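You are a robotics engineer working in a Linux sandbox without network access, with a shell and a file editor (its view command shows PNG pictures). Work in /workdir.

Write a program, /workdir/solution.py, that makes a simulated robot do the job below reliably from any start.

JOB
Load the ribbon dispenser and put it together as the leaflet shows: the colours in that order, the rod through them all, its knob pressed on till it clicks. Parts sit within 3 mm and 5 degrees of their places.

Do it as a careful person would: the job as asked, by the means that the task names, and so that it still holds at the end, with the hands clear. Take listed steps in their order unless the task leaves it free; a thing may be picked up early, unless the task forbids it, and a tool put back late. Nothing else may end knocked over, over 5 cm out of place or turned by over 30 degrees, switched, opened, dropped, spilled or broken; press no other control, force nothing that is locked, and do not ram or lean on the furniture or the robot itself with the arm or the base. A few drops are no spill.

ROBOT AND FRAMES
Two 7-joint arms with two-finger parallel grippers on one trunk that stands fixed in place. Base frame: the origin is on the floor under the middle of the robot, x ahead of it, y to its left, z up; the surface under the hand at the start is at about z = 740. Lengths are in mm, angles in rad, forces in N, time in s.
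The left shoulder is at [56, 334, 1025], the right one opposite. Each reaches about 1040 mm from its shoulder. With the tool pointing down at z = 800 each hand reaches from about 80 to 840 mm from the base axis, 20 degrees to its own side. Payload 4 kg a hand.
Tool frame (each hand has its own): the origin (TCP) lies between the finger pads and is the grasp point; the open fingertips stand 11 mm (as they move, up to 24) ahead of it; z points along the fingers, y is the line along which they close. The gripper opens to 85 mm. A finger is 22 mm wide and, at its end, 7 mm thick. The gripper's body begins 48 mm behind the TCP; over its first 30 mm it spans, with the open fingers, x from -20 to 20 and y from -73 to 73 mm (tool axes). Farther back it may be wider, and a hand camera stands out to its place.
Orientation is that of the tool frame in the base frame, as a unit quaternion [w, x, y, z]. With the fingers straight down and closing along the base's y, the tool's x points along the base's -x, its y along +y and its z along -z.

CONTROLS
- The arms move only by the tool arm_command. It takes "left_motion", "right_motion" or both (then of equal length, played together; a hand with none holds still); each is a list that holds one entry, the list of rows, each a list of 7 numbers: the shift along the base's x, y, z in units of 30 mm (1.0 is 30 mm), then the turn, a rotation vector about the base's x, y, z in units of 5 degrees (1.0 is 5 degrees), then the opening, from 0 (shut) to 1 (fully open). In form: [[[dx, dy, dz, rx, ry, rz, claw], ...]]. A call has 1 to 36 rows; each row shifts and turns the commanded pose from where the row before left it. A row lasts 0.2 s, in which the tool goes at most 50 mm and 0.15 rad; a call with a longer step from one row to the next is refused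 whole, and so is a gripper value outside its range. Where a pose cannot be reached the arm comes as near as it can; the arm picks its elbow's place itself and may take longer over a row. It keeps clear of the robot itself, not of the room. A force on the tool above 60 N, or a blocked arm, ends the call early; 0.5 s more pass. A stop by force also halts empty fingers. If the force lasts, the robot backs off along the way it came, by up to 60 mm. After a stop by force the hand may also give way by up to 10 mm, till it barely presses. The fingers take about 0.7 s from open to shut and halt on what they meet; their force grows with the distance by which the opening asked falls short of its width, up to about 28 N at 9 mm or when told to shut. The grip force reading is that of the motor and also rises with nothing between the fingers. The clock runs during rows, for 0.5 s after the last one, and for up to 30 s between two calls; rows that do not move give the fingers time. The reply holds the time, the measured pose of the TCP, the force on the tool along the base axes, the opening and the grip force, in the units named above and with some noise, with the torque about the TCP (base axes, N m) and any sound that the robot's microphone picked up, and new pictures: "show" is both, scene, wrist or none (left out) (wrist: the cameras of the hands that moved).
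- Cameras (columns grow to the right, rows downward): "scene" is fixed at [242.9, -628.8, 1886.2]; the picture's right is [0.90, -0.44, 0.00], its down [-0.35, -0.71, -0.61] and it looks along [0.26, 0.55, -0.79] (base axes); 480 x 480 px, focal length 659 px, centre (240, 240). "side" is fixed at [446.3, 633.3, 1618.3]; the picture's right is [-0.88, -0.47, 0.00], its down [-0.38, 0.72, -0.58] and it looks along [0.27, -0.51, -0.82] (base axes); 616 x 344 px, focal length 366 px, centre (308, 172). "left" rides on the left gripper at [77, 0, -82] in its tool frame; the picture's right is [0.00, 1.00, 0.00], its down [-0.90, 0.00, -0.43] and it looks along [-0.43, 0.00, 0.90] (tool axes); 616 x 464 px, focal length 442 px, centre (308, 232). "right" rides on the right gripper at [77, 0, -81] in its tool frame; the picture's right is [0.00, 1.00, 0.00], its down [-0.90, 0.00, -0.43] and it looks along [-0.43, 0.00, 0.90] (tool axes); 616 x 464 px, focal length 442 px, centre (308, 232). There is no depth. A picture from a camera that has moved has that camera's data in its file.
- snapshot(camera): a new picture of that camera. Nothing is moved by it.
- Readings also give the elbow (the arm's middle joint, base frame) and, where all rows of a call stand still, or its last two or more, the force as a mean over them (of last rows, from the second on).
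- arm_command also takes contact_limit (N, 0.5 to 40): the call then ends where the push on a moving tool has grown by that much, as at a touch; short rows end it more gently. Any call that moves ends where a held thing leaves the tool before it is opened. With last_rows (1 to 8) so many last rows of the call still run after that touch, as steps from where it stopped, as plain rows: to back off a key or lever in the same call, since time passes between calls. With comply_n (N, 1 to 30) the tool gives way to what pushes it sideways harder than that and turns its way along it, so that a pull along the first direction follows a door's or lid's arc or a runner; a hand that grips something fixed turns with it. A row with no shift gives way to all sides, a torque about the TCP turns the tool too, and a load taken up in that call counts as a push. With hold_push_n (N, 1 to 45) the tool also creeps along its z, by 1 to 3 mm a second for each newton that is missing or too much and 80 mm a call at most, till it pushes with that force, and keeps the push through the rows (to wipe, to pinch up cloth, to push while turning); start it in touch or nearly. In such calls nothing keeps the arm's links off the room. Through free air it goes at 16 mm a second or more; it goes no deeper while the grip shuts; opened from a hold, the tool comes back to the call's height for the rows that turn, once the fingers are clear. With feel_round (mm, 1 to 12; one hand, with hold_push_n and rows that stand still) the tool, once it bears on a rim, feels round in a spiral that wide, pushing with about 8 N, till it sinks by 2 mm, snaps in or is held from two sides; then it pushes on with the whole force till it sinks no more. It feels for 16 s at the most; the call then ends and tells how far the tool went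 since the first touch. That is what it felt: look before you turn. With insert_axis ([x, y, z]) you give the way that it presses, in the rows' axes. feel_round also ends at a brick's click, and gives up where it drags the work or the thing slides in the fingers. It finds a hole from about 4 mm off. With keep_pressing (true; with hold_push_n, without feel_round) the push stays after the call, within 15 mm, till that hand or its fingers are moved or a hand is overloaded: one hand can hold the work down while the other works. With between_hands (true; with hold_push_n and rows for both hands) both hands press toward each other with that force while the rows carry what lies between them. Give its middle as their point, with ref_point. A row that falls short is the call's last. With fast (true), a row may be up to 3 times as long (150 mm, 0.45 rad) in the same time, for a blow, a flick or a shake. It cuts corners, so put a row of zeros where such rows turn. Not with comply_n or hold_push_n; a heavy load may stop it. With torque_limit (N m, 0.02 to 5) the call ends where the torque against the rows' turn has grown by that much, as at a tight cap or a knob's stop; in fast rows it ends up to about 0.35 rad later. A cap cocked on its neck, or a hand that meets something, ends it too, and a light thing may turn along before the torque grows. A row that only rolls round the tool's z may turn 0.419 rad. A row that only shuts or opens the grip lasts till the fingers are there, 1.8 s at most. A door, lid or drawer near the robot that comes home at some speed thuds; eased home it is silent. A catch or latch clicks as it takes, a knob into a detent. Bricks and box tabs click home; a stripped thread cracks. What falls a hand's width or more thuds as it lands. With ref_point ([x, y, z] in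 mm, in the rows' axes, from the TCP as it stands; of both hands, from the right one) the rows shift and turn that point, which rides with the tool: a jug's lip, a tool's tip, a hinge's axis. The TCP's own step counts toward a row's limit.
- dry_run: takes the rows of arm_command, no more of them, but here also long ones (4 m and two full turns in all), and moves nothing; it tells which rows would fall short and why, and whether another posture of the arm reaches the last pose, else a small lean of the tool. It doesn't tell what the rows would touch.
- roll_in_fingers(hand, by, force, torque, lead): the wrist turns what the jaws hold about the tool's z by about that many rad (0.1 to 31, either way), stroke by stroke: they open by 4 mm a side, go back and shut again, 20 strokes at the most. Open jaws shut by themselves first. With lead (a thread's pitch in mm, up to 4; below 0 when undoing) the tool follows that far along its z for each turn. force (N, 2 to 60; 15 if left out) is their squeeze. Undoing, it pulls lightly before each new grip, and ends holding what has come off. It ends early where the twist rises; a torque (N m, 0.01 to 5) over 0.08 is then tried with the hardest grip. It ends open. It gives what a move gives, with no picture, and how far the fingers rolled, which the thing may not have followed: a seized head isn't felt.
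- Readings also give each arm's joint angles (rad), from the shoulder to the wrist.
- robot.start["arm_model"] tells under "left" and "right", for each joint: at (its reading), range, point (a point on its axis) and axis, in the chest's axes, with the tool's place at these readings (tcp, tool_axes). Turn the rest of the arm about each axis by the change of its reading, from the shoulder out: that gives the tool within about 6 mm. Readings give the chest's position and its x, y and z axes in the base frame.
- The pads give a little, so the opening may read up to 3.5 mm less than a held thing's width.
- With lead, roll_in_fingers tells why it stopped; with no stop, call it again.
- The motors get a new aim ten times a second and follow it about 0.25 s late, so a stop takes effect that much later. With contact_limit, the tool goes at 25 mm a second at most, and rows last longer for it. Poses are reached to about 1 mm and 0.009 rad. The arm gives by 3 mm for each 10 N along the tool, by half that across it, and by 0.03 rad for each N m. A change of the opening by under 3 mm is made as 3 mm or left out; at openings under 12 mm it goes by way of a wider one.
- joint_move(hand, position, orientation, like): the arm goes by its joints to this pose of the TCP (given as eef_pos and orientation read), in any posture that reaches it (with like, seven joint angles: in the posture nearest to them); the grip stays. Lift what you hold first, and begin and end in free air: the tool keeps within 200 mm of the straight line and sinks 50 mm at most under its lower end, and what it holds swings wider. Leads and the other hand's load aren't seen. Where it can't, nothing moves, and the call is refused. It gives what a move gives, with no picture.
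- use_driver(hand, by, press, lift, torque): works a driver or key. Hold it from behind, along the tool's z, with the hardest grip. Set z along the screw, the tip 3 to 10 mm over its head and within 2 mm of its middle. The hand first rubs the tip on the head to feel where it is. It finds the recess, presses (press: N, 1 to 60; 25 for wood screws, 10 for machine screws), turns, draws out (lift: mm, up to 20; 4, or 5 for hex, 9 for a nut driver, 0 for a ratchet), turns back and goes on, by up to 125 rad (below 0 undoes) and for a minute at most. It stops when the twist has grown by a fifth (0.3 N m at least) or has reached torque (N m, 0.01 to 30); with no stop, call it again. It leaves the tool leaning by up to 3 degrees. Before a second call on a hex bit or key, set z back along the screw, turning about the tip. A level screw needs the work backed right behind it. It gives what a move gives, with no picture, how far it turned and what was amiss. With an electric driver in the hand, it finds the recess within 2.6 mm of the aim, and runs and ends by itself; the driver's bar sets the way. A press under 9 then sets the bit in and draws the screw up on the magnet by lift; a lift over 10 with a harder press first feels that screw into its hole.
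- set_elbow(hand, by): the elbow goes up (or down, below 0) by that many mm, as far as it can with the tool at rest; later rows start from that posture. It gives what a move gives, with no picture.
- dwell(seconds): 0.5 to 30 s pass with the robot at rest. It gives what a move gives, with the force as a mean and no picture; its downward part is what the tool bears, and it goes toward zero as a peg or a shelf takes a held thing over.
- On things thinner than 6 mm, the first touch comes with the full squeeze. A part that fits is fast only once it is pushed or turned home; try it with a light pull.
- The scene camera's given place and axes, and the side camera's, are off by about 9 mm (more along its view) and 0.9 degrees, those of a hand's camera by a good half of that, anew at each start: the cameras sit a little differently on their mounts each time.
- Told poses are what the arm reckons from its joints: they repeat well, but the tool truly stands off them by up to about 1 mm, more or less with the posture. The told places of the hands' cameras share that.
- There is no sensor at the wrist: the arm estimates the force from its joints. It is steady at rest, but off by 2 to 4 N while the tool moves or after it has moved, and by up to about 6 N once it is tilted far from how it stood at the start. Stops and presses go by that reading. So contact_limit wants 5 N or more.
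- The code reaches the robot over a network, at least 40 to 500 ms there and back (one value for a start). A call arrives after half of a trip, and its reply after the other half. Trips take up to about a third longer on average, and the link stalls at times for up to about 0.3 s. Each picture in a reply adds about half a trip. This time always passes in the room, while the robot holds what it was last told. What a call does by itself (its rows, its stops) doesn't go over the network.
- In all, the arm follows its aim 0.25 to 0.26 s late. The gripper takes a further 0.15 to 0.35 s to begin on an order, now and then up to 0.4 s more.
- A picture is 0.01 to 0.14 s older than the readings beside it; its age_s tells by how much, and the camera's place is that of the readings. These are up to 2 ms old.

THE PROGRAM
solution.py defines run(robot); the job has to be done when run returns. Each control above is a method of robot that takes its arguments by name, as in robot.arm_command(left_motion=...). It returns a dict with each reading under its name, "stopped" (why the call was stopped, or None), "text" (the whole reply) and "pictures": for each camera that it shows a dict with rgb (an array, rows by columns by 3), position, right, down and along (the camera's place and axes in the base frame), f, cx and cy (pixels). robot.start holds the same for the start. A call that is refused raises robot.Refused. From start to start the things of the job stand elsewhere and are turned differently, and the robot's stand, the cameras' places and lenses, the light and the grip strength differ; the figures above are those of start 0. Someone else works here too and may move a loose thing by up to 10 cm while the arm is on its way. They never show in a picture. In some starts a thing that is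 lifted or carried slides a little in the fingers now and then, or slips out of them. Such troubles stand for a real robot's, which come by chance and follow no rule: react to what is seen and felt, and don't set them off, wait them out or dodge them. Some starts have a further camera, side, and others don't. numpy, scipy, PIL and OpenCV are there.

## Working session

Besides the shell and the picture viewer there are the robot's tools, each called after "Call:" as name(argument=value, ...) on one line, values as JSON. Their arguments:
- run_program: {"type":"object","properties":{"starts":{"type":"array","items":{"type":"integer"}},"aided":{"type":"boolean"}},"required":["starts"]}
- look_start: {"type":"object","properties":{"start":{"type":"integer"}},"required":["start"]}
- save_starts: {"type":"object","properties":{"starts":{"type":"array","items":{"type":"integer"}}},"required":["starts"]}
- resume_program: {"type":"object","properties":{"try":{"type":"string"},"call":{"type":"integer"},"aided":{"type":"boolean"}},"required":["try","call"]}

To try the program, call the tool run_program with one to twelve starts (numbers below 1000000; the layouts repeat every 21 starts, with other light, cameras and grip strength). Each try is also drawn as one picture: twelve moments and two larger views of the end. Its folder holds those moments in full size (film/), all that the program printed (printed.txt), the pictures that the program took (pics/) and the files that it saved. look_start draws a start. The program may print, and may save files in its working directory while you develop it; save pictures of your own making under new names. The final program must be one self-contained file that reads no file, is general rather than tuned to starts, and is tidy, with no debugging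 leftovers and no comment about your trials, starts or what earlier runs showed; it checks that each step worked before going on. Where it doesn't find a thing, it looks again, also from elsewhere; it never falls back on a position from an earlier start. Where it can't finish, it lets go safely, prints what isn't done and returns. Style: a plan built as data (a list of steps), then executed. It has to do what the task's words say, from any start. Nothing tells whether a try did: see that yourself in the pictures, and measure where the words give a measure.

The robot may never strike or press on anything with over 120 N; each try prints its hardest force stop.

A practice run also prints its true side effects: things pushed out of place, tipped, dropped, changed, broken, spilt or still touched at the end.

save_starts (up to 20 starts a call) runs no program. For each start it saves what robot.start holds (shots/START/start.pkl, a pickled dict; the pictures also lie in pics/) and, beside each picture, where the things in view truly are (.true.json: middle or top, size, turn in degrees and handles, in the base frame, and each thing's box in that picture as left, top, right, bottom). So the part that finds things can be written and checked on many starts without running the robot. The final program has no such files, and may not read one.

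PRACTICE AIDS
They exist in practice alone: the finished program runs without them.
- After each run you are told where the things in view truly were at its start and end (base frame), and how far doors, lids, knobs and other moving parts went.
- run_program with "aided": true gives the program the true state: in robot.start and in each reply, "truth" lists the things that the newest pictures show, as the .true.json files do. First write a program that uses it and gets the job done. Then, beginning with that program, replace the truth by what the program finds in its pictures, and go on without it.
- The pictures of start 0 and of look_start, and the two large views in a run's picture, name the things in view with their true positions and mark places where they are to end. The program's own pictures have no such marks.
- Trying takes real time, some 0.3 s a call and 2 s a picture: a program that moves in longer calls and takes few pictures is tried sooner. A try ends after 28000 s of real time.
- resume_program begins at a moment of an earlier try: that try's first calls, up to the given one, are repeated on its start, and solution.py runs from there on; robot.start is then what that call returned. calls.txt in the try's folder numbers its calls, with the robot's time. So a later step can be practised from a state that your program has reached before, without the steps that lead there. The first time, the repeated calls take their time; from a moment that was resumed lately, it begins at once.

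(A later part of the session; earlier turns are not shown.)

```bash
cd /workdir && wc -l src/* && cat src/a_geom.py src/b_shape.py
```

```text
   83 src/a_geom.py
  243 src/b_shape.py
  235 src/c_vision.py
  171 src/d_hand.py
   97 src/e_parts.py
  534 src/f_job.py
   52 src/g_plan.py
 1415 total
"""Load the ribbon dispenser and put it together as its leaflet shows.

Every part is found by fitting its edges to the hand cameras' pictures.  The job is a
list of steps (see make_plan); each one is done, checked by eye and, if need be, repeated.
Lengths are in mm, angles in degrees unless said otherwise, poses are 4 x 4 matrices.
"""
from contextlib import suppress
from dataclasses import dataclass, field
from functools import cache
from itertools import pairwise, permutations, product, starmap

import cv2
import numpy as np
from scipy.optimize import linear_sum_assignment
from scipy.spatial.transform import Rotation

# ---------------------------------------------------------------- poses

X, Y, Z = np.eye(3)
SAME = np.eye(4)
SIDES = (1, -1)
TABLE = 740.0


def shift(*offset):
    pose = np.eye(4)
    pose[:3, 3] = np.ravel(offset)
    return pose


def nudge(six):
    """The pose of a shift (mm) and a rotation vector (rad)."""
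    pose = shift(six[:3])
    pose[:3, :3] = Rotation.from_rotvec(six[3:]).as_matrix()
    return pose


def turn(axis, degrees):
    return nudge(np.r_[0, 0, 0, np.radians(degrees) * axis])


def flat(x, y, z, yaw=0):
    return shift(x, y, z) @ turn(Z, yaw)


def inv(pose):
    return np.linalg.inv(pose)


def about(pivot, motion):
    """A motion that is given in the pivot's axes."""
    return pivot @ motion @ inv(pivot)


def place(pose, points):
    return np.asarray(points, float) @ pose[:3, :3].T + pose[:3, 3]


def unit(vectors):
    return vectors / np.maximum(np.linalg.norm(vectors, axis=-1, keepdims=True), 1e-9)


def heading(pose):
    """How far the pose's y axis is turned about the vertical."""
    return np.degrees(np.arctan2(-pose[0, 1], pose[1, 1]))


def rotation(pose):
    return np.degrees(Rotation.from_matrix(pose[:3, :3]).as_rotvec())


def distance(pose, other):
    return np.linalg.norm(pose[:3, 3] - other[:3, 3])


def steps(half_range, step):
    return np.arange(-(half_range // step), half_range // step + 1) * step


def grid(half_range, step, rise=0):
    return np.array(list(product(steps(half_range, step), steps(half_range, step), steps(rise, step))), float)


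# ---------------------------------------------------------------- shapes
# A part's x points to the dispenser's back, its y to the left, its z up.

class Shape:
    """The edges that a camera sees of a thing, and the convex solids that hide what is behind."""

    def __init__(self, spacing=2.5):
        self.spacing = spacing
        self.edges = []     # points, their directions, their lighter sides (zero if not known)
        self.tubes = []     # points on the axis, the axis, the radii there, the taper
        self.solids = []    # outward normals and their distances
        self.corners = []   # of the solids that are blocks
        self.paint = []     # points that show its colour

    def shares(self, length):
        count = max(2, round(length / self.spacing))
        return (np.arange(count)[:, None] + 0.5) / count

    @staticmethod
    def spokes(axis, count):
        angles = (np.arange(count)[:, None] + 0.5) * 2 * np.pi / count
        return np.cos(angles) * X + np.sin(angles) * np.cross(axis, X)

    def line(self, *corners, lighter=0):
        for a, b in pairwise(np.array(corners, float)):
            points = a + self.shares(np.linalg.norm(b - a)) * (b - a)
            self.edges.append((points, 0 * points + unit(b - a), 0 * points + lighter))

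    def rectangle(self, centre, half_x, half_y, inward=0):
        for side, (across, along) in product(SIDES, permutations((half_x * X, half_y * Y))):
            self.line(centre + side * across - along, centre + side * across + along, lighter=-inward * side * unit(across))

    def ring(self, centre, axis, radius, outward=0, lighter=0):
        spokes = self.spokes(axis, max(12, round(2 * np.pi * radius / self.spacing)))
        self.edges.append((centre + radius * spokes, np.cross(axis, spokes), outward * spokes + lighter))

    def block(self, a, b):
        self.solids.append((np.vstack([np.eye(3), -np.eye(3)]), np.r_[np.maximum(a, b), -np.minimum(a, b)]))
        self.corners += product(*zip(a, b))

    def drum(self, a, b, radius):
        axis = unit(np.subtract(b, a))
        spokes = self.spokes(axis, 24)
        self.solids.append((np.vstack([spokes, axis, -axis]), np.r_[spokes @ a + 0.99 * radius, axis @ b, -axis @ a]))

    def lathe(self, axis, profile, origin=(0, 0, 0), rims=True):
        """A turned solid, given by pairs of a distance along the axis and a radius."""
        for (a, from_radius), (b, to_radius) in pairwise(profile):
            if b > a:
                self.drum(origin + a * axis, origin + b * axis, min(from_radius, to_radius))
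            if b > a + 3:
                shares, growth = self.shares(b - a), to_radius - from_radius
                self.tubes.append((origin + (a + shares * (b - a)) * axis, axis, from_radius + shares * growth, growth / (b - a)))
        for at, radius in profile * rims:
            self.ring(origin + at * axis, axis, radius)

    def include(self, other, at):
        self.edges += [(points + at, *rest) for points, *rest in other.edges]
        self.tubes += [(centres + at, *rest) for centres, *rest in other.tubes]
        self.solids += [(normals, limits + normals @ at) for normals, limits in other.solids]

    def middle(self):
        return self.outline(1000 * unit(X + Z))[0].mean(0)

    def outline(self, eye):
        """Edge points, their directions and their lighter sides, as seen from the eye."""
        pieces = list(self.edges)
        for centres, axis, radii, taper in self.tubes:
            to_eye = eye - centres[0]
            along = to_eye @ axis
            to_eye -= along * axis
            sine = (radii[0, 0] + taper * along) / np.linalg.norm(to_eye)
            for side in SIDES * int(abs(sine) < 1):
                spoke = sine * unit(to_eye) + side * np.sqrt(1 - sine ** 2) * np.cross(axis, unit(to_eye))
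                pieces.append((centres + radii * spoke, 0 * centres + axis + taper * spoke, 0 * centres))
        return [np.vstack(column) for column in zip(*pieces)]

    def cover(self, points, eye):
        """The share of the way from each point to the eye at which it leaves the solids; zero if it meets none."""
        shares = np.zeros(len(points))
        for normals, limits in self.solids:
            rate = (eye - points) @ normals.T + 1e-9
            crossing = (limits - 0.2 - points @ normals.T) / rate
            enters = np.where(rate < 0, crossing, 0).max(1, initial=0)
            leaves = np.where(rate > 0, crossing, 1).min(1, initial=1)
            shares = np.maximum(shares, leaves * (enters < leaves))
        return shares


def fingertip(opening):
    """How far the fingertips stand ahead of the TCP."""
    return np.interp(opening, [0, 9, 25, 38, 51, 68, 85], [25, 24.7, 23.5, 22, 19.9, 16.3, 11.7])


@cache
def finger_solids(opening):
    shape, inner, tip = Shape(), opening / 2, fingertip(opening)
    for side in SIDES:
        for width, near, far, short in ((11.5, -0.5, 7, 1), (13.5, 6, 14.5, 9), (19.5, 6, 46, 32)):
            shape.block((-width, side * (inner + near), -60), (width, side * (inner + far), tip - short))
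    return shape


@cache
def hand_points(opening):
    """Points all over the underside of the fingers, the gripper's body and its camera."""
    inner, tip = opening / 2, fingertip(opening)
    finger = ((0, 0, 12), (8, 0, 12), (16, 9, 14), (22, 36, 15), (32, 45, 20))
    points = [(share * width, side * (inner + out), tip - back)
              for (out, back, width), side, share in product(finger, SIDES, steps(1, 0.5))]
    slabs = (((20, 70), 0, -54), ((42, 42), 0, -78), ((24, 24), 77, -66))
    return np.vstack([points, *[grid(1, 0.25) * (*size, 0) + (x, 0, z) for size, x, z in slabs]])


@cache
def open_finger_edges():
    shape = Shape(1.2)
    for side in SIDES:
        pad, seam, back = side * 42.45, side * 43.8, side * 48.9
        shape.line((11.8, seam, 7), (11.8, seam, -23), lighter=side * Y)
        shape.line((11.8, back, -3), (11.8, back, -23), lighter=-side * Y)
        for z in (8, -25.6):
            shape.line((11.8, seam, z), (11.8, back, z), lighter=Z)
        shape.line((6, pad, 11.7), (-6, pad, 11.7), lighter=Z)
        shape.line((-10.2, pad, 6), (-10.2, pad, -14), lighter=-X)
    return shape


HALF_DEPTH, HALF_LENGTH, INSIDE = 46, 114, 102      # the frame's outer sizes and its walls' inner faces
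FLOOR, AXLE, WALL_TOP, PEG_TOP = 11, 40, 77, 84     # heights in the frame
GROOVE, PEG, PITCH = 37, 108, 34                    # middles of the grooves and the pegs; from pocket to pocket
PLATE_END, GUIDE_HEIGHT, PANEL_HEIGHT = 106.5, 35.7, 65.3
REEL_RADIUS, ROD_LENGTH = 28.7, 241


def frame_shape():
    shape, near, far = Shape(), GROOVE - 2.5, GROOVE + 2.5
    shape.block((-HALF_DEPTH, -HALF_LENGTH, 0), (HALF_DEPTH, HALF_LENGTH, FLOOR))
    for end in SIDES:
        inner, peg, outer, face = end * INSIDE, end * PEG, end * HALF_LENGTH, end * HALF_DEPTH
        shape.line((face, -INSIDE, FLOOR), (face, INSIDE, FLOOR))
        shape.line((face, -HALF_LENGTH, 0), (face, HALF_LENGTH, 0))
        shape.block((-near, inner, 0), (near, outer, WALL_TOP))
        shape.block((-HALF_DEPTH, peg, 0), (HALF_DEPTH, outer, WALL_TOP))
        shape.line((-near, inner, WALL_TOP), (near, inner, WALL_TOP))
        shape.lathe(Z, [(WALL_TOP, 2.9), (PEG_TOP - 2, 2.9)], (0, peg, 0), rims=False)
        shape.ring((0, peg, WALL_TOP), Z, 2.9, outward=1)
        for z in (0, WALL_TOP):
            shape.line((-HALF_DEPTH, outer, z), (HALF_DEPTH, outer, z))
        for y in (inner, outer):
            shape.ring((0, y, AXLE), Y, 5.15, outward=1)
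        for side in SIDES:
            x, a, b = side * HALF_DEPTH, side * near, side * far
            shape.block((b, inner, 0), (x, outer, WALL_TOP))
            shape.line((x, outer, 0), (x, outer, WALL_TOP), (x, inner, WALL_TOP), (x, inner, FLOOR))
            shape.line((x, inner, WALL_TOP), (b, inner, WALL_TOP))
            shape.line((a, peg, WALL_TOP), (a, inner, WALL_TOP), (a, inner, FLOOR), lighter=-side * X)
            shape.line((b, peg, WALL_TOP), (b, inner, WALL_TOP), (b, inner, FLOOR), lighter=side * X)
            shape.line((a, peg, WALL_TOP), (b, peg, WALL_TOP), lighter=end * Y)
    for y in steps(INSIDE, PITCH):
        shape.block((-26.7, max(y - 7, -INSIDE), 0), (26.7, min(y + 7, INSIDE), 28.5))
        for side in SIDES:
            if abs(y + 7 * side) < INSIDE:
                shape.line((-25, y + 7 * side, 28.5), (25, y + 7 * side, 28.5), lighter=-side * Y)
            if abs(y) < INSIDE:
                shape.line((26.7 * side, y - 5, 28.5), (26.7 * side, y + 5, 28.5))
    return shape


def reel_shape():
    shape = Shape()
    shape.lathe(Y, [(-7.5, 27.5), (7.5, 27.5)], rims=False)
    for side in SIDES:
        inner, outer = 7.5 * side * Y, 9.15 * side * Y
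        shape.drum(inner, outer, REEL_RADIUS)
        shape.ring(outer, Y, REEL_RADIUS)
        for radius in (27.5, REEL_RADIUS):
            shape.ring(inner, Y, radius, lighter=side * Y)
        for radius, outward in ((23.7, 1), (12.8, -1), (7.5, 1)):
            shape.ring(outer, Y, radius, outward)
    for radius, y in ((18, -9.3), (27.6, -4), (27.6, 0), (27.6, 4), (18, 9.3)):
        shape.paint += list(radius * shape.spokes(Y, 40) + y * Y)
    return shape


def rod_shape():
    """Its origin is the shoulder of the head."""
    shape = Shape(2)
    shape.lathe(Y, [(-20, 9), (-18, 11), (-2, 11)])
    shape.lathe(Y, [(-2, 11), (0, 9), (0, 4.6), (ROD_LENGTH - 6, 4.6), (ROD_LENGTH, 1.4)], rims=False)
    shape.ring(ROD_LENGTH * Y, Y, 1.4)
    return shape


def knob_shape():
    """Its origin is the mouth of the hole."""
    shape = Shape(1.5)
    shape.lathe(Y, [(0, 10.6), (18, 10.6), (20, 8.8)])
    shape.ring(0 * Y, Y, 4.6, outward=1)
    for radius, y in ((6, -0.1), (10.7, 6), (10.7, 13), (5, 20.1)):
        shape.paint += list(radius * shape.spokes(Y, 24) + y * Y)
    return shape


def plate_shape(height, notch=0):
    shape, low = Shape(), height - notch
    shape.block((-2, -PLATE_END, 0), (2, PLATE_END, low))
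    cuts = [PITCH * (k - 2.5) + side * 9 for k in range(6 if notch else 0) for side in (-1, 1)]
    corners = []
    for a, b in np.reshape([-PLATE_END, *cuts, PLATE_END], (-1, 2)):
        shape.block((-2, a, 0), (2, b, height))
        corners += [(a, low), (a, height), (b, height), (b, low)]
        for y in (a, b):
            shape.line((-2, y, height), (2, y, height))
    corners = [(-PLATE_END, 0), *corners[1:-1], (PLATE_END, 0), (-PLATE_END, 0)]
    for side in SIDES:
        shape.line(*[(2 * side, y, z) for y, z in corners])
        shape.line((-2, side * PLATE_END, 0), (2, side * PLATE_END, 0))
    return shape


def lid_shape():
    """The sheet is clear and its rim looks like the frame's, so the handle gets the most points."""
    shape = Shape(3)
    shape.rectangle((0, 0, 2.8), HALF_DEPTH, 114.4, inward=1)
    for end in SIDES:
        shape.ring((0, end * PEG, 2.8), Z, 3.4, outward=1)
    shape.spacing = 1
    shape.lathe(Z, [(3, 7.8), (19, 7.8)])
    shape.lathe(Z, [(19, 11), (25.5, 11)])
    return shape


def slab_shape(half_depth, half_length, stands=()):
    shape = Shape(4)
    shape.block((-half_depth, -half_length, 0), (half_depth, half_length, 7.3))
    for z in (0, 7.3):
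        shape.rectangle((0, 0, z), half_depth, half_length)
    for stand, side in product(stands, SIDES):
        shape.rectangle((stand[0, 3] + 21.1 * side, stand[1, 3], 13), 2.75, 12)
    return shape
```

```bash
cd /workdir && cat src/c_vision.py
```

```text
# ---------------------------------------------------------------- seeing

def slack(mm, degrees):
    """How far a pose may be off, along and about three axes."""
    return np.r_[np.broadcast_to(mm, 3), np.radians(np.broadcast_to(degrees, 3))]


MOUNT = shift(77, 0, -81.3) @ turn(Y, -25.5) @ turn(Z, 90)
MOUNT_SLACK = slack((5, 5, 10), 0.7)
RESTING, HELD, LOOSE = slack((4, 4, 0.3), (0.04, 0.04, 3)), slack((4, 4, 0.1), (0.03, 0.03, 3)), slack(4, 2)
SIGHTED, ON_AXLE = slack(4, (0.5, 0.5, 3)), slack((0.5, 4, 0.2), 0.1)
IN_GROOVES, ON_PEGS = slack((0.2, 1.5, 4), (2, 0.2, 0.1)), slack((0.3, 0.3, 4), (2, 2, 0.2))


@dataclass(eq=False)
class Body:
    """A shape at a pose.  It slides in its pivot's xy plane and turns about the pivot's z axis."""
    shape: Shape
    pose: np.ndarray = None
    pivot: np.ndarray = field(default_factory=SAME.copy)
    seen: int = 0           # edge points that the last fit expected in view
    match: float = 0.0      # the share of them that it found

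    def cover(self, points, eye):
        back = inv(self.pose)
        return self.shape.cover(place(back, points), place(back, eye))

    def level_pivot(self):
        self.pivot = inv(self.pose) @ shift(self.pose[:3, 3])

    def turn_step(self, step):
        """The turn about its pivot that moves its farthest edge by the step."""
        points = place(inv(self.pivot), self.shape.outline(1000 * unit(X + Z))[0])
        return np.degrees(step / np.linalg.norm(points[:, :2], axis=1).max())


def sample(image, pixels):
    pixels = np.asarray(pixels, np.float32)
    return cv2.remap(image, pixels[..., 0], pixels[..., 1], cv2.INTER_LINEAR, borderMode=cv2.BORDER_REPLICATE)


class View:
    """A hand camera's picture with the pose that it was taken from."""

    def __init__(self, picture, opening, mount):
        told = shift(picture["position"])
        axes = np.array([picture["right"], picture["down"], picture["along"]]).T
        told[:3, :3] = Rotation.from_matrix(axes).as_matrix()
        self.tool = told @ inv(MOUNT)
        self.camera = self.tool @ mount
        self.fingers = [Body(finger_solids(round(float(opening))), self.tool)]
        self.f = picture["f"]
        self.centre = np.array([picture["cx"], picture["cy"]]) - 0.5
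        self.image = cv2.GaussianBlur(np.asarray(picture["rgb"], np.float32), (0, 0), 0.7)
        self.size = np.array(self.image.shape[1::-1])
        self.maps = None

    def pixels(self, points):
        local = place(inv(self.camera), points)
        return local[..., :2] / np.maximum(local[..., 2:], 1) * self.f + self.centre

    def tints(self, colours):
        """Hue, saturation and value of rows of colours, with the picture's light greys taken as white."""
        pixels = self.image[::4, ::4].reshape(-1, 3)
        darkest = pixels.min(1)
        white = pixels[darkest >= np.percentile(darkest, 92)].mean(0)
        return np.moveaxis(cv2.cvtColor(np.float32(colours / white), cv2.COLOR_RGB2HSV), 2, 0)

    def shows(self, points, bodies):
        """Which points lie in the picture with none of the bodies in front of them."""
        pixels = self.pixels(points)
        clear = np.all((pixels > 3) & (pixels < self.size - 4), axis=1)
        for body in bodies:
            clear[clear] = body.cover(points[clear], self.camera[:3, 3]) == 0
        return clear

    def edges(self, pose, points, tangents, lighter):
        """Where edge points fall, the way across them and whether it leads to their lighter side."""
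        start, ahead, aside = (self.pixels(place(pose, points + 0.1 * step)) for step in (0, tangents, lighter))
        across = unit(ahead - start)[:, ::-1] * [1, -1]
        return start, across, np.sum(unit(aside - start) * across, 1)

    def edge_maps(self):
        """How near each pixel is to an edge: 16 maps by the way it gets lighter, 8 by its direction alone.

        What chance would give, and the picture's rim, count as nothing.
        """
        if self.maps is None:
            gx, gy = (cv2.Sobel(self.image, cv2.CV_32F, k, 1 - k, scale=1 / 8) for k in (1, 0))
            maps = self.maps = np.zeros((24, *gx.shape[:2]), np.float32)
            disc = cv2.getStructuringElement(cv2.MORPH_ELLIPSE, (7, 7))
            for k, angle in enumerate(np.arange(8) * np.pi / 8):
                across, along = gx * np.cos(angle) + gy * np.sin(angle), gy * np.cos(angle) - gx * np.sin(angle)
                size = np.clip((np.linalg.norm(across, axis=2) - 1.5 * np.linalg.norm(along, axis=2) - 2) / 14, 0, 1)
                for at, side in ((k, across.sum(2) > 0), (k + 8, across.sum(2) <= 0)):
                    maps[at] = cv2.GaussianBlur(cv2.dilate(np.float32(size * side), disc), (0, 0), 1.8)
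                maps[k + 16] = np.maximum(maps[k], maps[k + 8])
            for layer in maps:
                layer -= 0.15 + 0.5 * cv2.blur(layer, (41, 41))
            maps[:, [0, -1], :] = maps[:, :, [0, -1]] = 0
        return self.maps


def likeness(view, shape, pose, shifts, screens):
    """How well the picture's edges agree with the shape at each shift of the pose."""
    camera = view.camera
    eye = place(inv(pose), camera[:3, 3])
    outline = [column[::1 + len(column) // 500] for column in shape.outline(eye)]
    shown = shape.cover(outline[0], eye) == 0
    if screens is not None:
        shown &= view.shows(place(pose, outline[0]), [*screens, *view.fingers])
    if not shown.any():
        return np.zeros(len(shifts))
    outline = [column[shown] for column in outline]
    _, across, side = view.edges(pose, *outline)
    layers = np.round(np.arctan2(across[:, 1], across[:, 0]) * 8 / np.pi).astype(int)
    layers = np.where(abs(side) > 0.3, (layers + 8 * (side < 0)) % 16, 16 + layers % 8)
    local = np.float32(place(inv(camera) @ pose, outline[0])) + np.float32(shifts @ camera[:3, :3])[:, None]
    scale = view.f / np.maximum(local[..., 2], 1)
    u, v = (np.clip(local[..., k] * scale + np.float32(view.centre[k] + 0.5), 0, view.size[k] - 1) for k in (0, 1))
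    return view.edge_maps()[layers, v.astype(int), u.astype(int)].mean(1)


def search(views, shape, poses, shifts, keep=1, apart=12, screens=None):
    """The likeliest of the poses, each tried at each of the shifts."""
    scores = np.array([sum(likeness(view, shape, pose, shifts, screens) for view in views) for pose in poses])
    spots = np.array([pose[:3, 3] for pose in poses])[:, None] + shifts
    found = []
    while len(found) < keep and scores.max() > -np.inf:
        at = np.unravel_index(scores.argmax(), scores.shape)
        found.append(shift(shifts[at[1]]) @ poses[at[0]])
        scores[np.linalg.norm(spots - spots[at], axis=2) < apart] = -np.inf
    return found


class Trace:
    """A body's visible edge points in one view, each with the picture's edges across it."""

    def __init__(self, view, body, screens, reach):
        outline = body.shape.outline(place(inv(body.pose), view.camera[:3, 3]))
        shown = view.shows(place(body.pose, outline[0]), screens)
        self.points = outline[0][shown]
        if not shown.any():
            return
        self.start, self.across, side = view.edges(body.pose, *[column[shown] for column in outline])
        ticks, along = steps(reach + 2, 1), self.across[:, None, ::-1] * [1, -1]
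        line = self.start[:, None] + ticks[:, None] * self.across[:, None]
        profile = sum(sample(view.image, line + k * along) for k in (-1.3, 0, 1.3)) / 3
        slope = (profile[:, 2:] - profile[:, :-2]) / 2
        size = np.linalg.norm(slope, axis=2)
        size[np.sign(slope.sum(2)) * side[:, None] < -0.3] = 0
        before, here, after = size[:, :-2], size[:, 1:-1], size[:, 2:]
        peak = (here > before) & (here >= after) & (here > 3.5)
        self.at = ticks[2:-2] + np.where(peak, (after - before) / np.maximum(4 * here - 2 * before - 2 * after, 1e-6), 0)
        self.strength = np.where(peak, np.sqrt(np.minimum(here, 40) / 40), 0)

    def pull(self, view, pose, width):
        """Each point's distance from its likeliest edge, its weight and the distance's gradient."""
        local = place(inv(view.camera) @ pose, self.points)
        pixels = local[:, :2] / local[:, 2:] * view.f + view.centre
        gaps = np.sum((pixels - self.start) * self.across, 1)[:, None] - self.at
        best = np.argmax(self.strength / (1 + (gaps / width) ** 2), 1)[:, None]
        gap = np.take_along_axis(gaps, best, 1)[:, 0]
        weight = np.take_along_axis(self.strength, best, 1)[:, 0] / (1 + (gap / width) ** 2) ** 2
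        gradient = np.c_[self.across, -np.sum(self.across * local[:, :2], 1) / local[:, 2]] * view.f / local[:, 2:]
        return gap, weight, gradient


def fit(views, body, freedom, screens=()):
    """Move a body, within the slack that freedom gives it, till its edges lie on those in the pictures."""
    pivot, back = body.pose @ body.pivot, inv(body.pivot)
    state, stiffness = np.zeros(6), 1 / freedom ** 2
    for reach, width in ((7, 4.2), (7, 2.5), (4, 1.4), (3, 0.8)):
        traces = [Trace(view, body, [body, *screens, *view.fingers], reach) for view in views]
        for _ in range(5):
            normal, pull, seen, found = np.diag(stiffness), stiffness * state, 0, 0
            for view, trace in zip(views, traces):
                if len(trace.points):
                    gap, weight, gradient = trace.pull(view, body.pose, width)
                    own = gradient @ (inv(view.camera) @ body.pose @ body.pivot)[:3, :3]
                    rows = np.c_[own, np.cross(place(back, trace.points), own)]
                    weighted = rows.T * weight / width ** 2
                    normal, pull = normal + weighted @ rows, pull + weighted @ gap
                    seen, found = seen + len(gap), found + np.sum((abs(gap) < 1.2) & (weight > 0))
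            state -= np.linalg.solve(normal, pull)
            body.pose = pivot @ nudge(state) @ back
    body.seen, body.match = seen, found / max(seen, 30)


def fit_best(views, body, guesses, freedom, screens=(), needed=0.6, doubt=0):
    """Fit a body from each guess, with some doubt for each mm from the first.  It takes the best pose, if good enough."""
    trials = [Body(body.shape, pose, body.pivot) for pose in guesses]
    for trial in trials:
        fit(views, trial, freedom, screens)
    middle = body.shape.middle()
    best = max(trials, key=lambda trial: trial.match - doubt * np.linalg.norm(place(trial.pose - guesses[0], middle)))
    body.seen, body.match = best.seen, best.match
    if best.match >= needed:
        body.pose = best.pose
    return best.match >= needed


def track(views, body, freedom, screens=(), span=10, swing=6, rise=0, ways=(SAME,), needed=0.6):
    """Refit a body that may have slid by the span, turned by the swing or in one of the ways, and left its plane by the rise."""
    view, pivot = views[0], body.pose @ body.pivot
    step = 3.5 * distance(pivot, view.camera) / view.f
    poses = [about(pivot, turn(Z, angle)) @ body.pose @ way for angle, way in product(steps(swing, body.turn_step(step)), ways)]
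    guesses = search(views, body.shape, poses, grid(span, step, rise) @ pivot[:3, :3].T, min(len(ways) + 1, 8), 4 * step, screens)
    return fit_best(views, body, [body.pose, *guesses], freedom, screens, needed, 0.1 / max(span, 10))


def find_mount(views):
    """How a camera sits on its hand, going by the open fingers in the mean of its pictures; None if unsure."""
    view = views[0]
    view.image, view.fingers = np.mean([each.image for each in views], axis=0), []
    fingers = Body(open_finger_edges(), view.tool, MOUNT)
    shifts = grid(13, 0.8, 13) * [1, 1, 2] @ view.camera[:3, :3].T
    if fit_best([view], fingers, search([view], fingers.shape, [view.tool], shifts, 4, 5), MOUNT_SLACK, needed=0.8):
        return inv(fingers.pose) @ view.camera
    return None


def colour_of(view, body, screens=()):
    """Hue, saturation and value of a body's paint; not numbers if too little of it shows."""
    points = place(body.pose, np.reshape(body.shape.paint, (-1, 3)))
    points = points[view.shows(points, [body, *screens, *view.fingers])]
    if len(points) < 10:
        return np.full(3, np.nan)
    return view.tints(np.median(sample(view.image, view.pixels(points)[None]), axis=1, keepdims=True)).ravel()


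def hue_gap(hue, other):
    return abs((hue - other + 180) % 360 - 180)
```

```bash
cd /workdir && cat src/d_hand.py src/e_parts.py
```

```text
# ---------------------------------------------------------------- the hands

UPRIGHT = np.diag([1.0, -1, -1, 1])         # fingers straight down, camera on the far side
PADS = shift(0, 0, 12) @ turn(X, 90)        # what is held can slide and turn only in this plane
UPPER_ARM, FOREARM, WRIST, REACH = 420.8, 314.4, 310, 720
CLEAR = TABLE + 130                         # an empty hand at this height passes over the work


class Trouble(Exception):
    """A step did not go as meant.  If it names a part, that part has to be looked for again."""

    def __init__(self, what, part=None):
        super().__init__(f"the {part.name} {what}" if part else what)
        self.part = part


def aim(point, yaw=0, lean=0, depth=0, aside=0):
    """The tool's pose with the point at (aside, 0, depth) in its own axes; a lean raises the camera."""
    return shift(point) @ turn(Z, yaw) @ turn(Y, -lean) @ UPRIGHT @ shift(-aside, 0, -depth)


def raised(pose, height):
    return shift(0, 0, max(0, height - pose[2, 3])) @ pose


def backed(pose, way):
    """The tool's pose, drawn upward by the way without leaving the plane between its pads."""
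    return shift(way * unit(Z - pose[:3, 1] * pose[2, 1])) @ pose


class Hand:
    def __init__(self, robot, name):
        self.robot, self.name, self.reply = robot, name, robot.start
        self.side = 1 if name == "left" else -1
        self.shoulder = np.add(robot.start["chest position"], (60, 330 * self.side, 0))
        self.rest = aim((430, 350 * self.side, 1020))
        self.aim, self.claw = self.rest, 85     # the pose and the opening last asked for
        self.bias = np.zeros(3)                 # from the arm's own reading to the place told for its camera
        self.mount = MOUNT                      # the camera's pose in the tool's axes
        self.load = self.hold = None            # the part in the fingers, and its pose in the tool's axes
        self.width = 0                          # of that part between the pads
        self.makeshift = False                  # whether the grip is only good for laying it out

    def read(self, what):
        return np.asarray(self.reply[f"{self.name}_{what}"], float)

    @property
    def tool(self):
        pose = shift(self.read("eef_pos") + self.bias)
        pose[:3, :3] = Rotation.from_quat(np.roll(self.read("orientation"), -1)).as_matrix()
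        return pose

    def to_wrist(self, pose):
        return place(pose, -WRIST * Z) - self.shoulder

    def reaches(self, pose):
        wrist = self.to_wrist(pose)
        inward = -unit(wrist * [1, 1, 0]) @ pose[:3, 2]
        return 265 < np.linalg.norm(wrist) < REACH and abs(heading(pose @ UPRIGHT)) < 155 and inward < 0.6

    def is_wound_up(self):
        """Whether the arm has drifted into a posture that leaves its rolling joints little room."""
        return np.any(abs(self.read("joint angles")[::2]) > (1.7, 1.2, 2.2, 2.9))

    def unwind(self):
        """Go to the rest pose, elbow up and the wrist's roll in the middle of its range."""
        self.move(raised(self.aim, CLEAR + 100), pressing=True)
        x, y, z = wrist = self.to_wrist(self.rest)
        span, bearing = np.linalg.norm(wrist), np.arctan2(y, x)
        elbow = np.pi - np.arccos((UPPER_ARM ** 2 + FOREARM ** 2 - span ** 2) / (2 * UPPER_ARM * FOREARM))
        lift = np.arccos(z / span) - np.arccos((UPPER_ARM ** 2 + span ** 2 - FOREARM ** 2) / (2 * UPPER_ARM * span))
        like = np.array([-self.side * bearing, lift, 0, elbow, 0, np.pi - lift - elbow, self.side * bearing])
        quaternion = np.roll(Rotation.from_matrix(self.rest[:3, :3]).as_quat(), 1)
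        self.reply = self.robot.joint_move(hand=self.name, position=self.rest[:3, 3].tolist(),
                                           orientation=quaternion.tolist(), like=like.tolist())
        self.aim = self.rest

    def path(self, start, goal, pace):
        """Poses on the straight way, which never rolls the wrist through its stop or leaves the arm's reach."""
        first, last = (heading(pose @ UPRIGHT) for pose in (start, goal))
        upright = turn(Z, -first) @ shift(-start[:3, 3]) @ start
        tilt = rotation(turn(Z, -last) @ goal @ inv(upright))
        count = int(max(distance(start, goal) / pace, (np.linalg.norm(tilt) + abs(last - first)) / (pace / 6))) + 1
        reach = max(REACH + 10, *(np.linalg.norm(self.to_wrist(pose)) for pose in (start, goal)))
        for share in np.arange(1, count) / count:
            spot = (1 - share) * start[:3, 3] + share * goal[:3, 3]
            pose = flat(*spot, first + share * (last - first)) @ turn(tilt, share) @ upright
            wrist = self.to_wrist(pose)
            yield shift(unit(wrist * [1, 1, 0]) * min(0, reach - np.linalg.norm(wrist))) @ pose
        yield goal

    def move(self, *goals, opening=None, pace=42, pause=0, pressing=False, **options):
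        """Go through the goals, the pace being mm a row.  Tells whether a touch ended the way early."""
        self.claw = self.claw if opening is None else opening
        poses = [self.aim]
        for goal in goals:
            poses += self.path(poses[-1], goal, pace)
        rows = [np.r_[(b - a)[:3, 3] / 30, rotation(b @ inv(a)) / 5, self.claw / 85].tolist()
                for a, b in pairwise(poses + poses[-1:] * pause)]
        for first in range(0, len(rows), 36):
            motion = {f"{self.name}_motion": [rows[first:first + 36]]}
            self.reply = self.robot.arm_command(**motion, show="none", **options)
            if self.reply["stopped"]:
                break
        stopped = self.reply["stopped"]
        self.aim = self.tool if stopped else poses[-1] if pressing else self.within_play(poses[-1])
        if self.load:
            self.load.pose = self.tool @ self.hold
            if self.read("opening") < self.width - 3:
                raise Trouble("slipped out of the fingers", self.forget_load())
        if not (options or pressing) and distance(self.tool, poses[-1]) > 8:
            raise Trouble(f"the {self.name} arm was held up: {stopped or 'out of reach'}")
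        return bool(stopped)

    def within_play(self, pose):
        """The pose, brought as near to the measured one as the arm follows its aim."""
        tool = self.tool
        return (shift(tool[:3, 3] + np.clip((pose - tool)[:3, 3], -0.8, 0.8))
                @ turn(np.clip(rotation(pose @ inv(tool)), -0.33, 0.33), 1) @ shift(-tool[:3, 3]) @ tool)

    def travel(self, goal, **options):
        """Go up, across, and down to the goal."""
        if not self.load and self.is_wound_up():
            self.unwind()
        height = CLEAR + 60 * bool(self.load)
        self.move(raised(self.aim, height), raised(goal, height), goal, **options)

    def grip(self, opening):
        self.move(opening=opening, pause=1, pressing=True)

    def take(self, part, grip):
        """Shut the fingers on a part, which squares it between the pads, and make sure that they have it."""
        self.width = part.width(grip)
        self.grip(0)
        if abs(self.read("opening") - self.width) > 2.5:
            self.grip(self.width + part.margin)
            raise Trouble("is not between the fingers", part)
        off = inv(self.tool @ PADS) @ part.pose @ grip @ PADS
        part.pose = self.tool @ about(PADS, flat(*off[:2, 3], 0, heading(off))) @ inv(grip)
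        self.load = part
        self.note_hold()

    def note_hold(self):
        self.hold = inv(self.tool) @ self.load.pose
        self.load.pivot = inv(self.hold) @ PADS

    def forget_load(self):
        part, self.load = self.load, None
        part.level_pivot()
        return part

    def release(self):
        self.grip(self.width + self.forget_load().margin)

    def view(self):
        picture = self.robot.snapshot(camera=self.name)["pictures"][self.name]
        view = View(picture, self.read("opening"), self.mount)
        change = (view.tool - self.tool)[:3, 3]
        self.bias, self.aim = self.bias + change, shift(change) @ self.aim
        return view

    def look_at(self, point, span, yaw=0, lean=25):
        """A view of the point from the span away, with the lean changed as far as the reach calls for."""
        aside, _, depth = place(MOUNT, (0, -0.08 * span, span))
        poses = [raised(aim(point, yaw, lean + more, depth, aside), CLEAR) for more in sorted(steps(44, 4), key=abs)]
        if not any(map(self.reaches, poses)):
            raise Trouble(f"the {self.name} camera cannot get there")
        self.travel(next(filter(self.reaches, poses)), opening=85)
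        return self.view()


# ---------------------------------------------------------------- the parts

HUES = {"red": 4, "orange": 33, "yellow": 50, "green": 112, "blue": 220, "purple": 280}  # the leaflet's order, from the left
STANDS = [shift(x, y, 37.3) for x in (-75.3, 17) for y in (-65, 0, 65)]                  # the reels' places on their rack
ROUND = [turn(Y, angle) for angle in range(0, 360, 4)]
TWO_WAYS = [SAME, turn(Z, 180)]
MIRROR = np.diag([1, -1, 1, 1])


@dataclass(eq=False)
class Part(Body):
    name: str = ""
    holder: "Part" = None                           # what it stands on at first
    home: np.ndarray = None                         # its place there
    seat: np.ndarray = None                         # its place in the frame
    on: "Part" = None                               # the holder or the frame, while it is in one of those places
    rests: list = (SAME,)                           # the ways it can lie: as it does in the frame, flat, propped up
    spins: list = (SAME,)                           # the turns that leave it as it is
    lookalikes: list = (SAME,)                      # the turns that leave it looking much as it does
    twists: list = (SAME,)                          # the turns that it can make by rolling between the pads
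    grips: list = ()                                # poses of the tool in its axes, the best first
    spare_grips: list = ()                          # good enough for laying it out the right way round
    handed: bool = False                            # whether the right hand's grips are their mirror images
    widths: tuple = 0                               # between the pads, as they close along its x, y or z
    margin: float = 16                              # how much wider they open on the way to it
    hue: float = None
    black: bool = False

    @property
    def berth(self):
        """Its place on what it is on."""
        return self.home if self.on is self.holder else self.seat

    def width(self, grip):
        return np.broadcast_to(self.widths, 3)[abs(grip[:3, 1]).argmax()]

    def has_colour(self, hue, saturation, value):
        if self.hue is None:
            return ((saturation < 0.24) & (value < 0.62)) | (not self.black)
        return (saturation > 0.3) & (hue_gap(hue, self.hue) <= np.min([hue_gap(hue, other) for other in HUES.values()], axis=0))


def make_reel(colour, pocket, rack):
    rests = [shift(0, 0, REEL_RADIUS * np.cos(tilt) + 9.2 * np.sin(tilt)) @ turn(X, np.degrees(tilt))
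             for tilt in np.radians((0, 90, 75, 60, 45, 30, 15))]
    return Part(reel_shape(), name=f"{colour} reel", hue=HUES[colour], holder=rack, home=STANDS[pocket],
                seat=shift(0, PITCH * (2.5 - pocket), AXLE + 1), rests=rests, widths=57.4, margin=12.6,
                spins=[way @ spin for way in TWO_WAYS for spin in ROUND], grips=[aim((0, 0, 0), 90, 0, 8)],
                spare_grips=[aim((0, 0, 0), 90, 0, 8), aim((0, 6, 0), 90, -35, 12.7)])


def make_plate(height, notch, below_top, **places):
    """It is gripped by its faces, or by its edges where it lies flat."""
    def by_faces(y, lean):
        return aim((0, y, height - below_top), 90, lean, 25)

    def by_edges(y, yaw):
        return shift(0, 0, height / 2) @ turn(Y, 90) @ aim((0, y, -2.7), yaw, 0, fingertip(height))

    teeth = (0, PITCH, -PITCH, 2 * PITCH, -2 * PITCH, 98, -98)
    return Part(plate_shape(height, notch), spins=TWO_WAYS, widths=(4, 0, height), handed=True,
                rests=[shift(0, 0, 2 * np.sin(np.radians(tilt))) @ turn(Y, -tilt) for tilt in (0, 90, 60, 30)],
                grips=[*starmap(by_faces, product(teeth[:3], (0, -10, -20))), by_edges(-2 * PITCH, -90)],
                spare_grips=[*starmap(by_faces, product(teeth, (0, 20))), *starmap(by_edges, product(teeth, (90, -90)))], **places)


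def make_parts():
    """All the things of the job, the big ones posed where the search for them begins."""
    board = Part(slab_shape(130, 140), flat(680, -270, TABLE), name="board")
    rack = Part(slab_shape(125, 109.6, STANDS), flat(670, 350, TABLE), name="rack", widths=27,
                grips=[STANDS[1] @ aim((0, 0, -27.3), 0, 0, 23.5)])
    frame = Part(frame_shape(), flat(680, 50, TABLE), name="frame", widths=14.4, margin=10.6,
                 grips=[aim((0, 0, 15 + 8 * np.sin(np.radians(lean))), 0, lean, 24) for lean in range(4, 40, 4)])
    parts = [
        board, rack, frame, *[make_reel(colour, pocket, rack) for pocket, colour in enumerate(HUES)],
        Part(rod_shape(), name="rod", holder=board, home=shift(-54.5, -111, 24.5), seat=shift(0, -HALF_LENGTH, AXLE),
             rests=[shift(0, 0, 11) @ turn(X, -1.5)], spins=ROUND, widths=21.6,
             grips=[aim((0, -10, 0), -90, -35, 16, -4), aim((0, -10, 0), -90, -25, 20, -3)],
             spare_grips=[aim((0, y, 0), 90 * side, 0, 20) for y in (90, 50, 130, 20, 170) for side in SIDES]),
        Part(knob_shape(), name="knob", black=True, holder=board, home=shift(-105.3, -10.3, 19),
             seat=shift(0, HALF_LENGTH + 1, AXLE), widths=21.6, margin=14.4,
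             spins=ROUND, lookalikes=[about(shift(10 * Y), spin @ turn(X, tilt)) for spin in ROUND[::4] for tilt in range(0, 181, 15)],
             rests=[shift(0, 0, 11), turn(X, 90), shift(0, 0, 20) @ turn(X, -90)], grips=[aim((0, 10, 0), 90, -16, 19, -8)],
             spare_grips=[aim((0, 10 + out * side, 0), 90 * side, lean, depth)
                          for out, lean, depth in ((0, 0, 18), (4, -35, 20)) for side in SIDES]),
        make_plate(GUIDE_HEIGHT, 8, 14, name="guide", holder=board, home=shift(-5, 0, 8.3), seat=shift(-GROOVE, 0, FLOOR)),
        make_plate(PANEL_HEIGHT, 0, 16, name="panel", holder=rack, home=shift(99.3, 0, 8), seat=shift(GROOVE, 0, FLOOR)),
        Part(lid_shape(), name="lid", holder=board, home=shift(77.7, 0, 20), seat=shift(0, 0, WALL_TOP), spins=TWO_WAYS,
             grips=[aim((0, 0, 22.5), 0, lean, 12) for lean in range(8, 44, 4)], widths=21.6, margin=18.4,
             spare_grips=[aim((0, 0, 22.5), yaw, lean, 14) for lean in (0, 20, -20, 40) for yaw in (0, 45, -45, 90)],
             twists=[turn(Z, angle) for angle in steps(24, 2)]),
    ]
    for part in parts:
        part.on = part.holder
    return {part.name: part for part in parts}
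```

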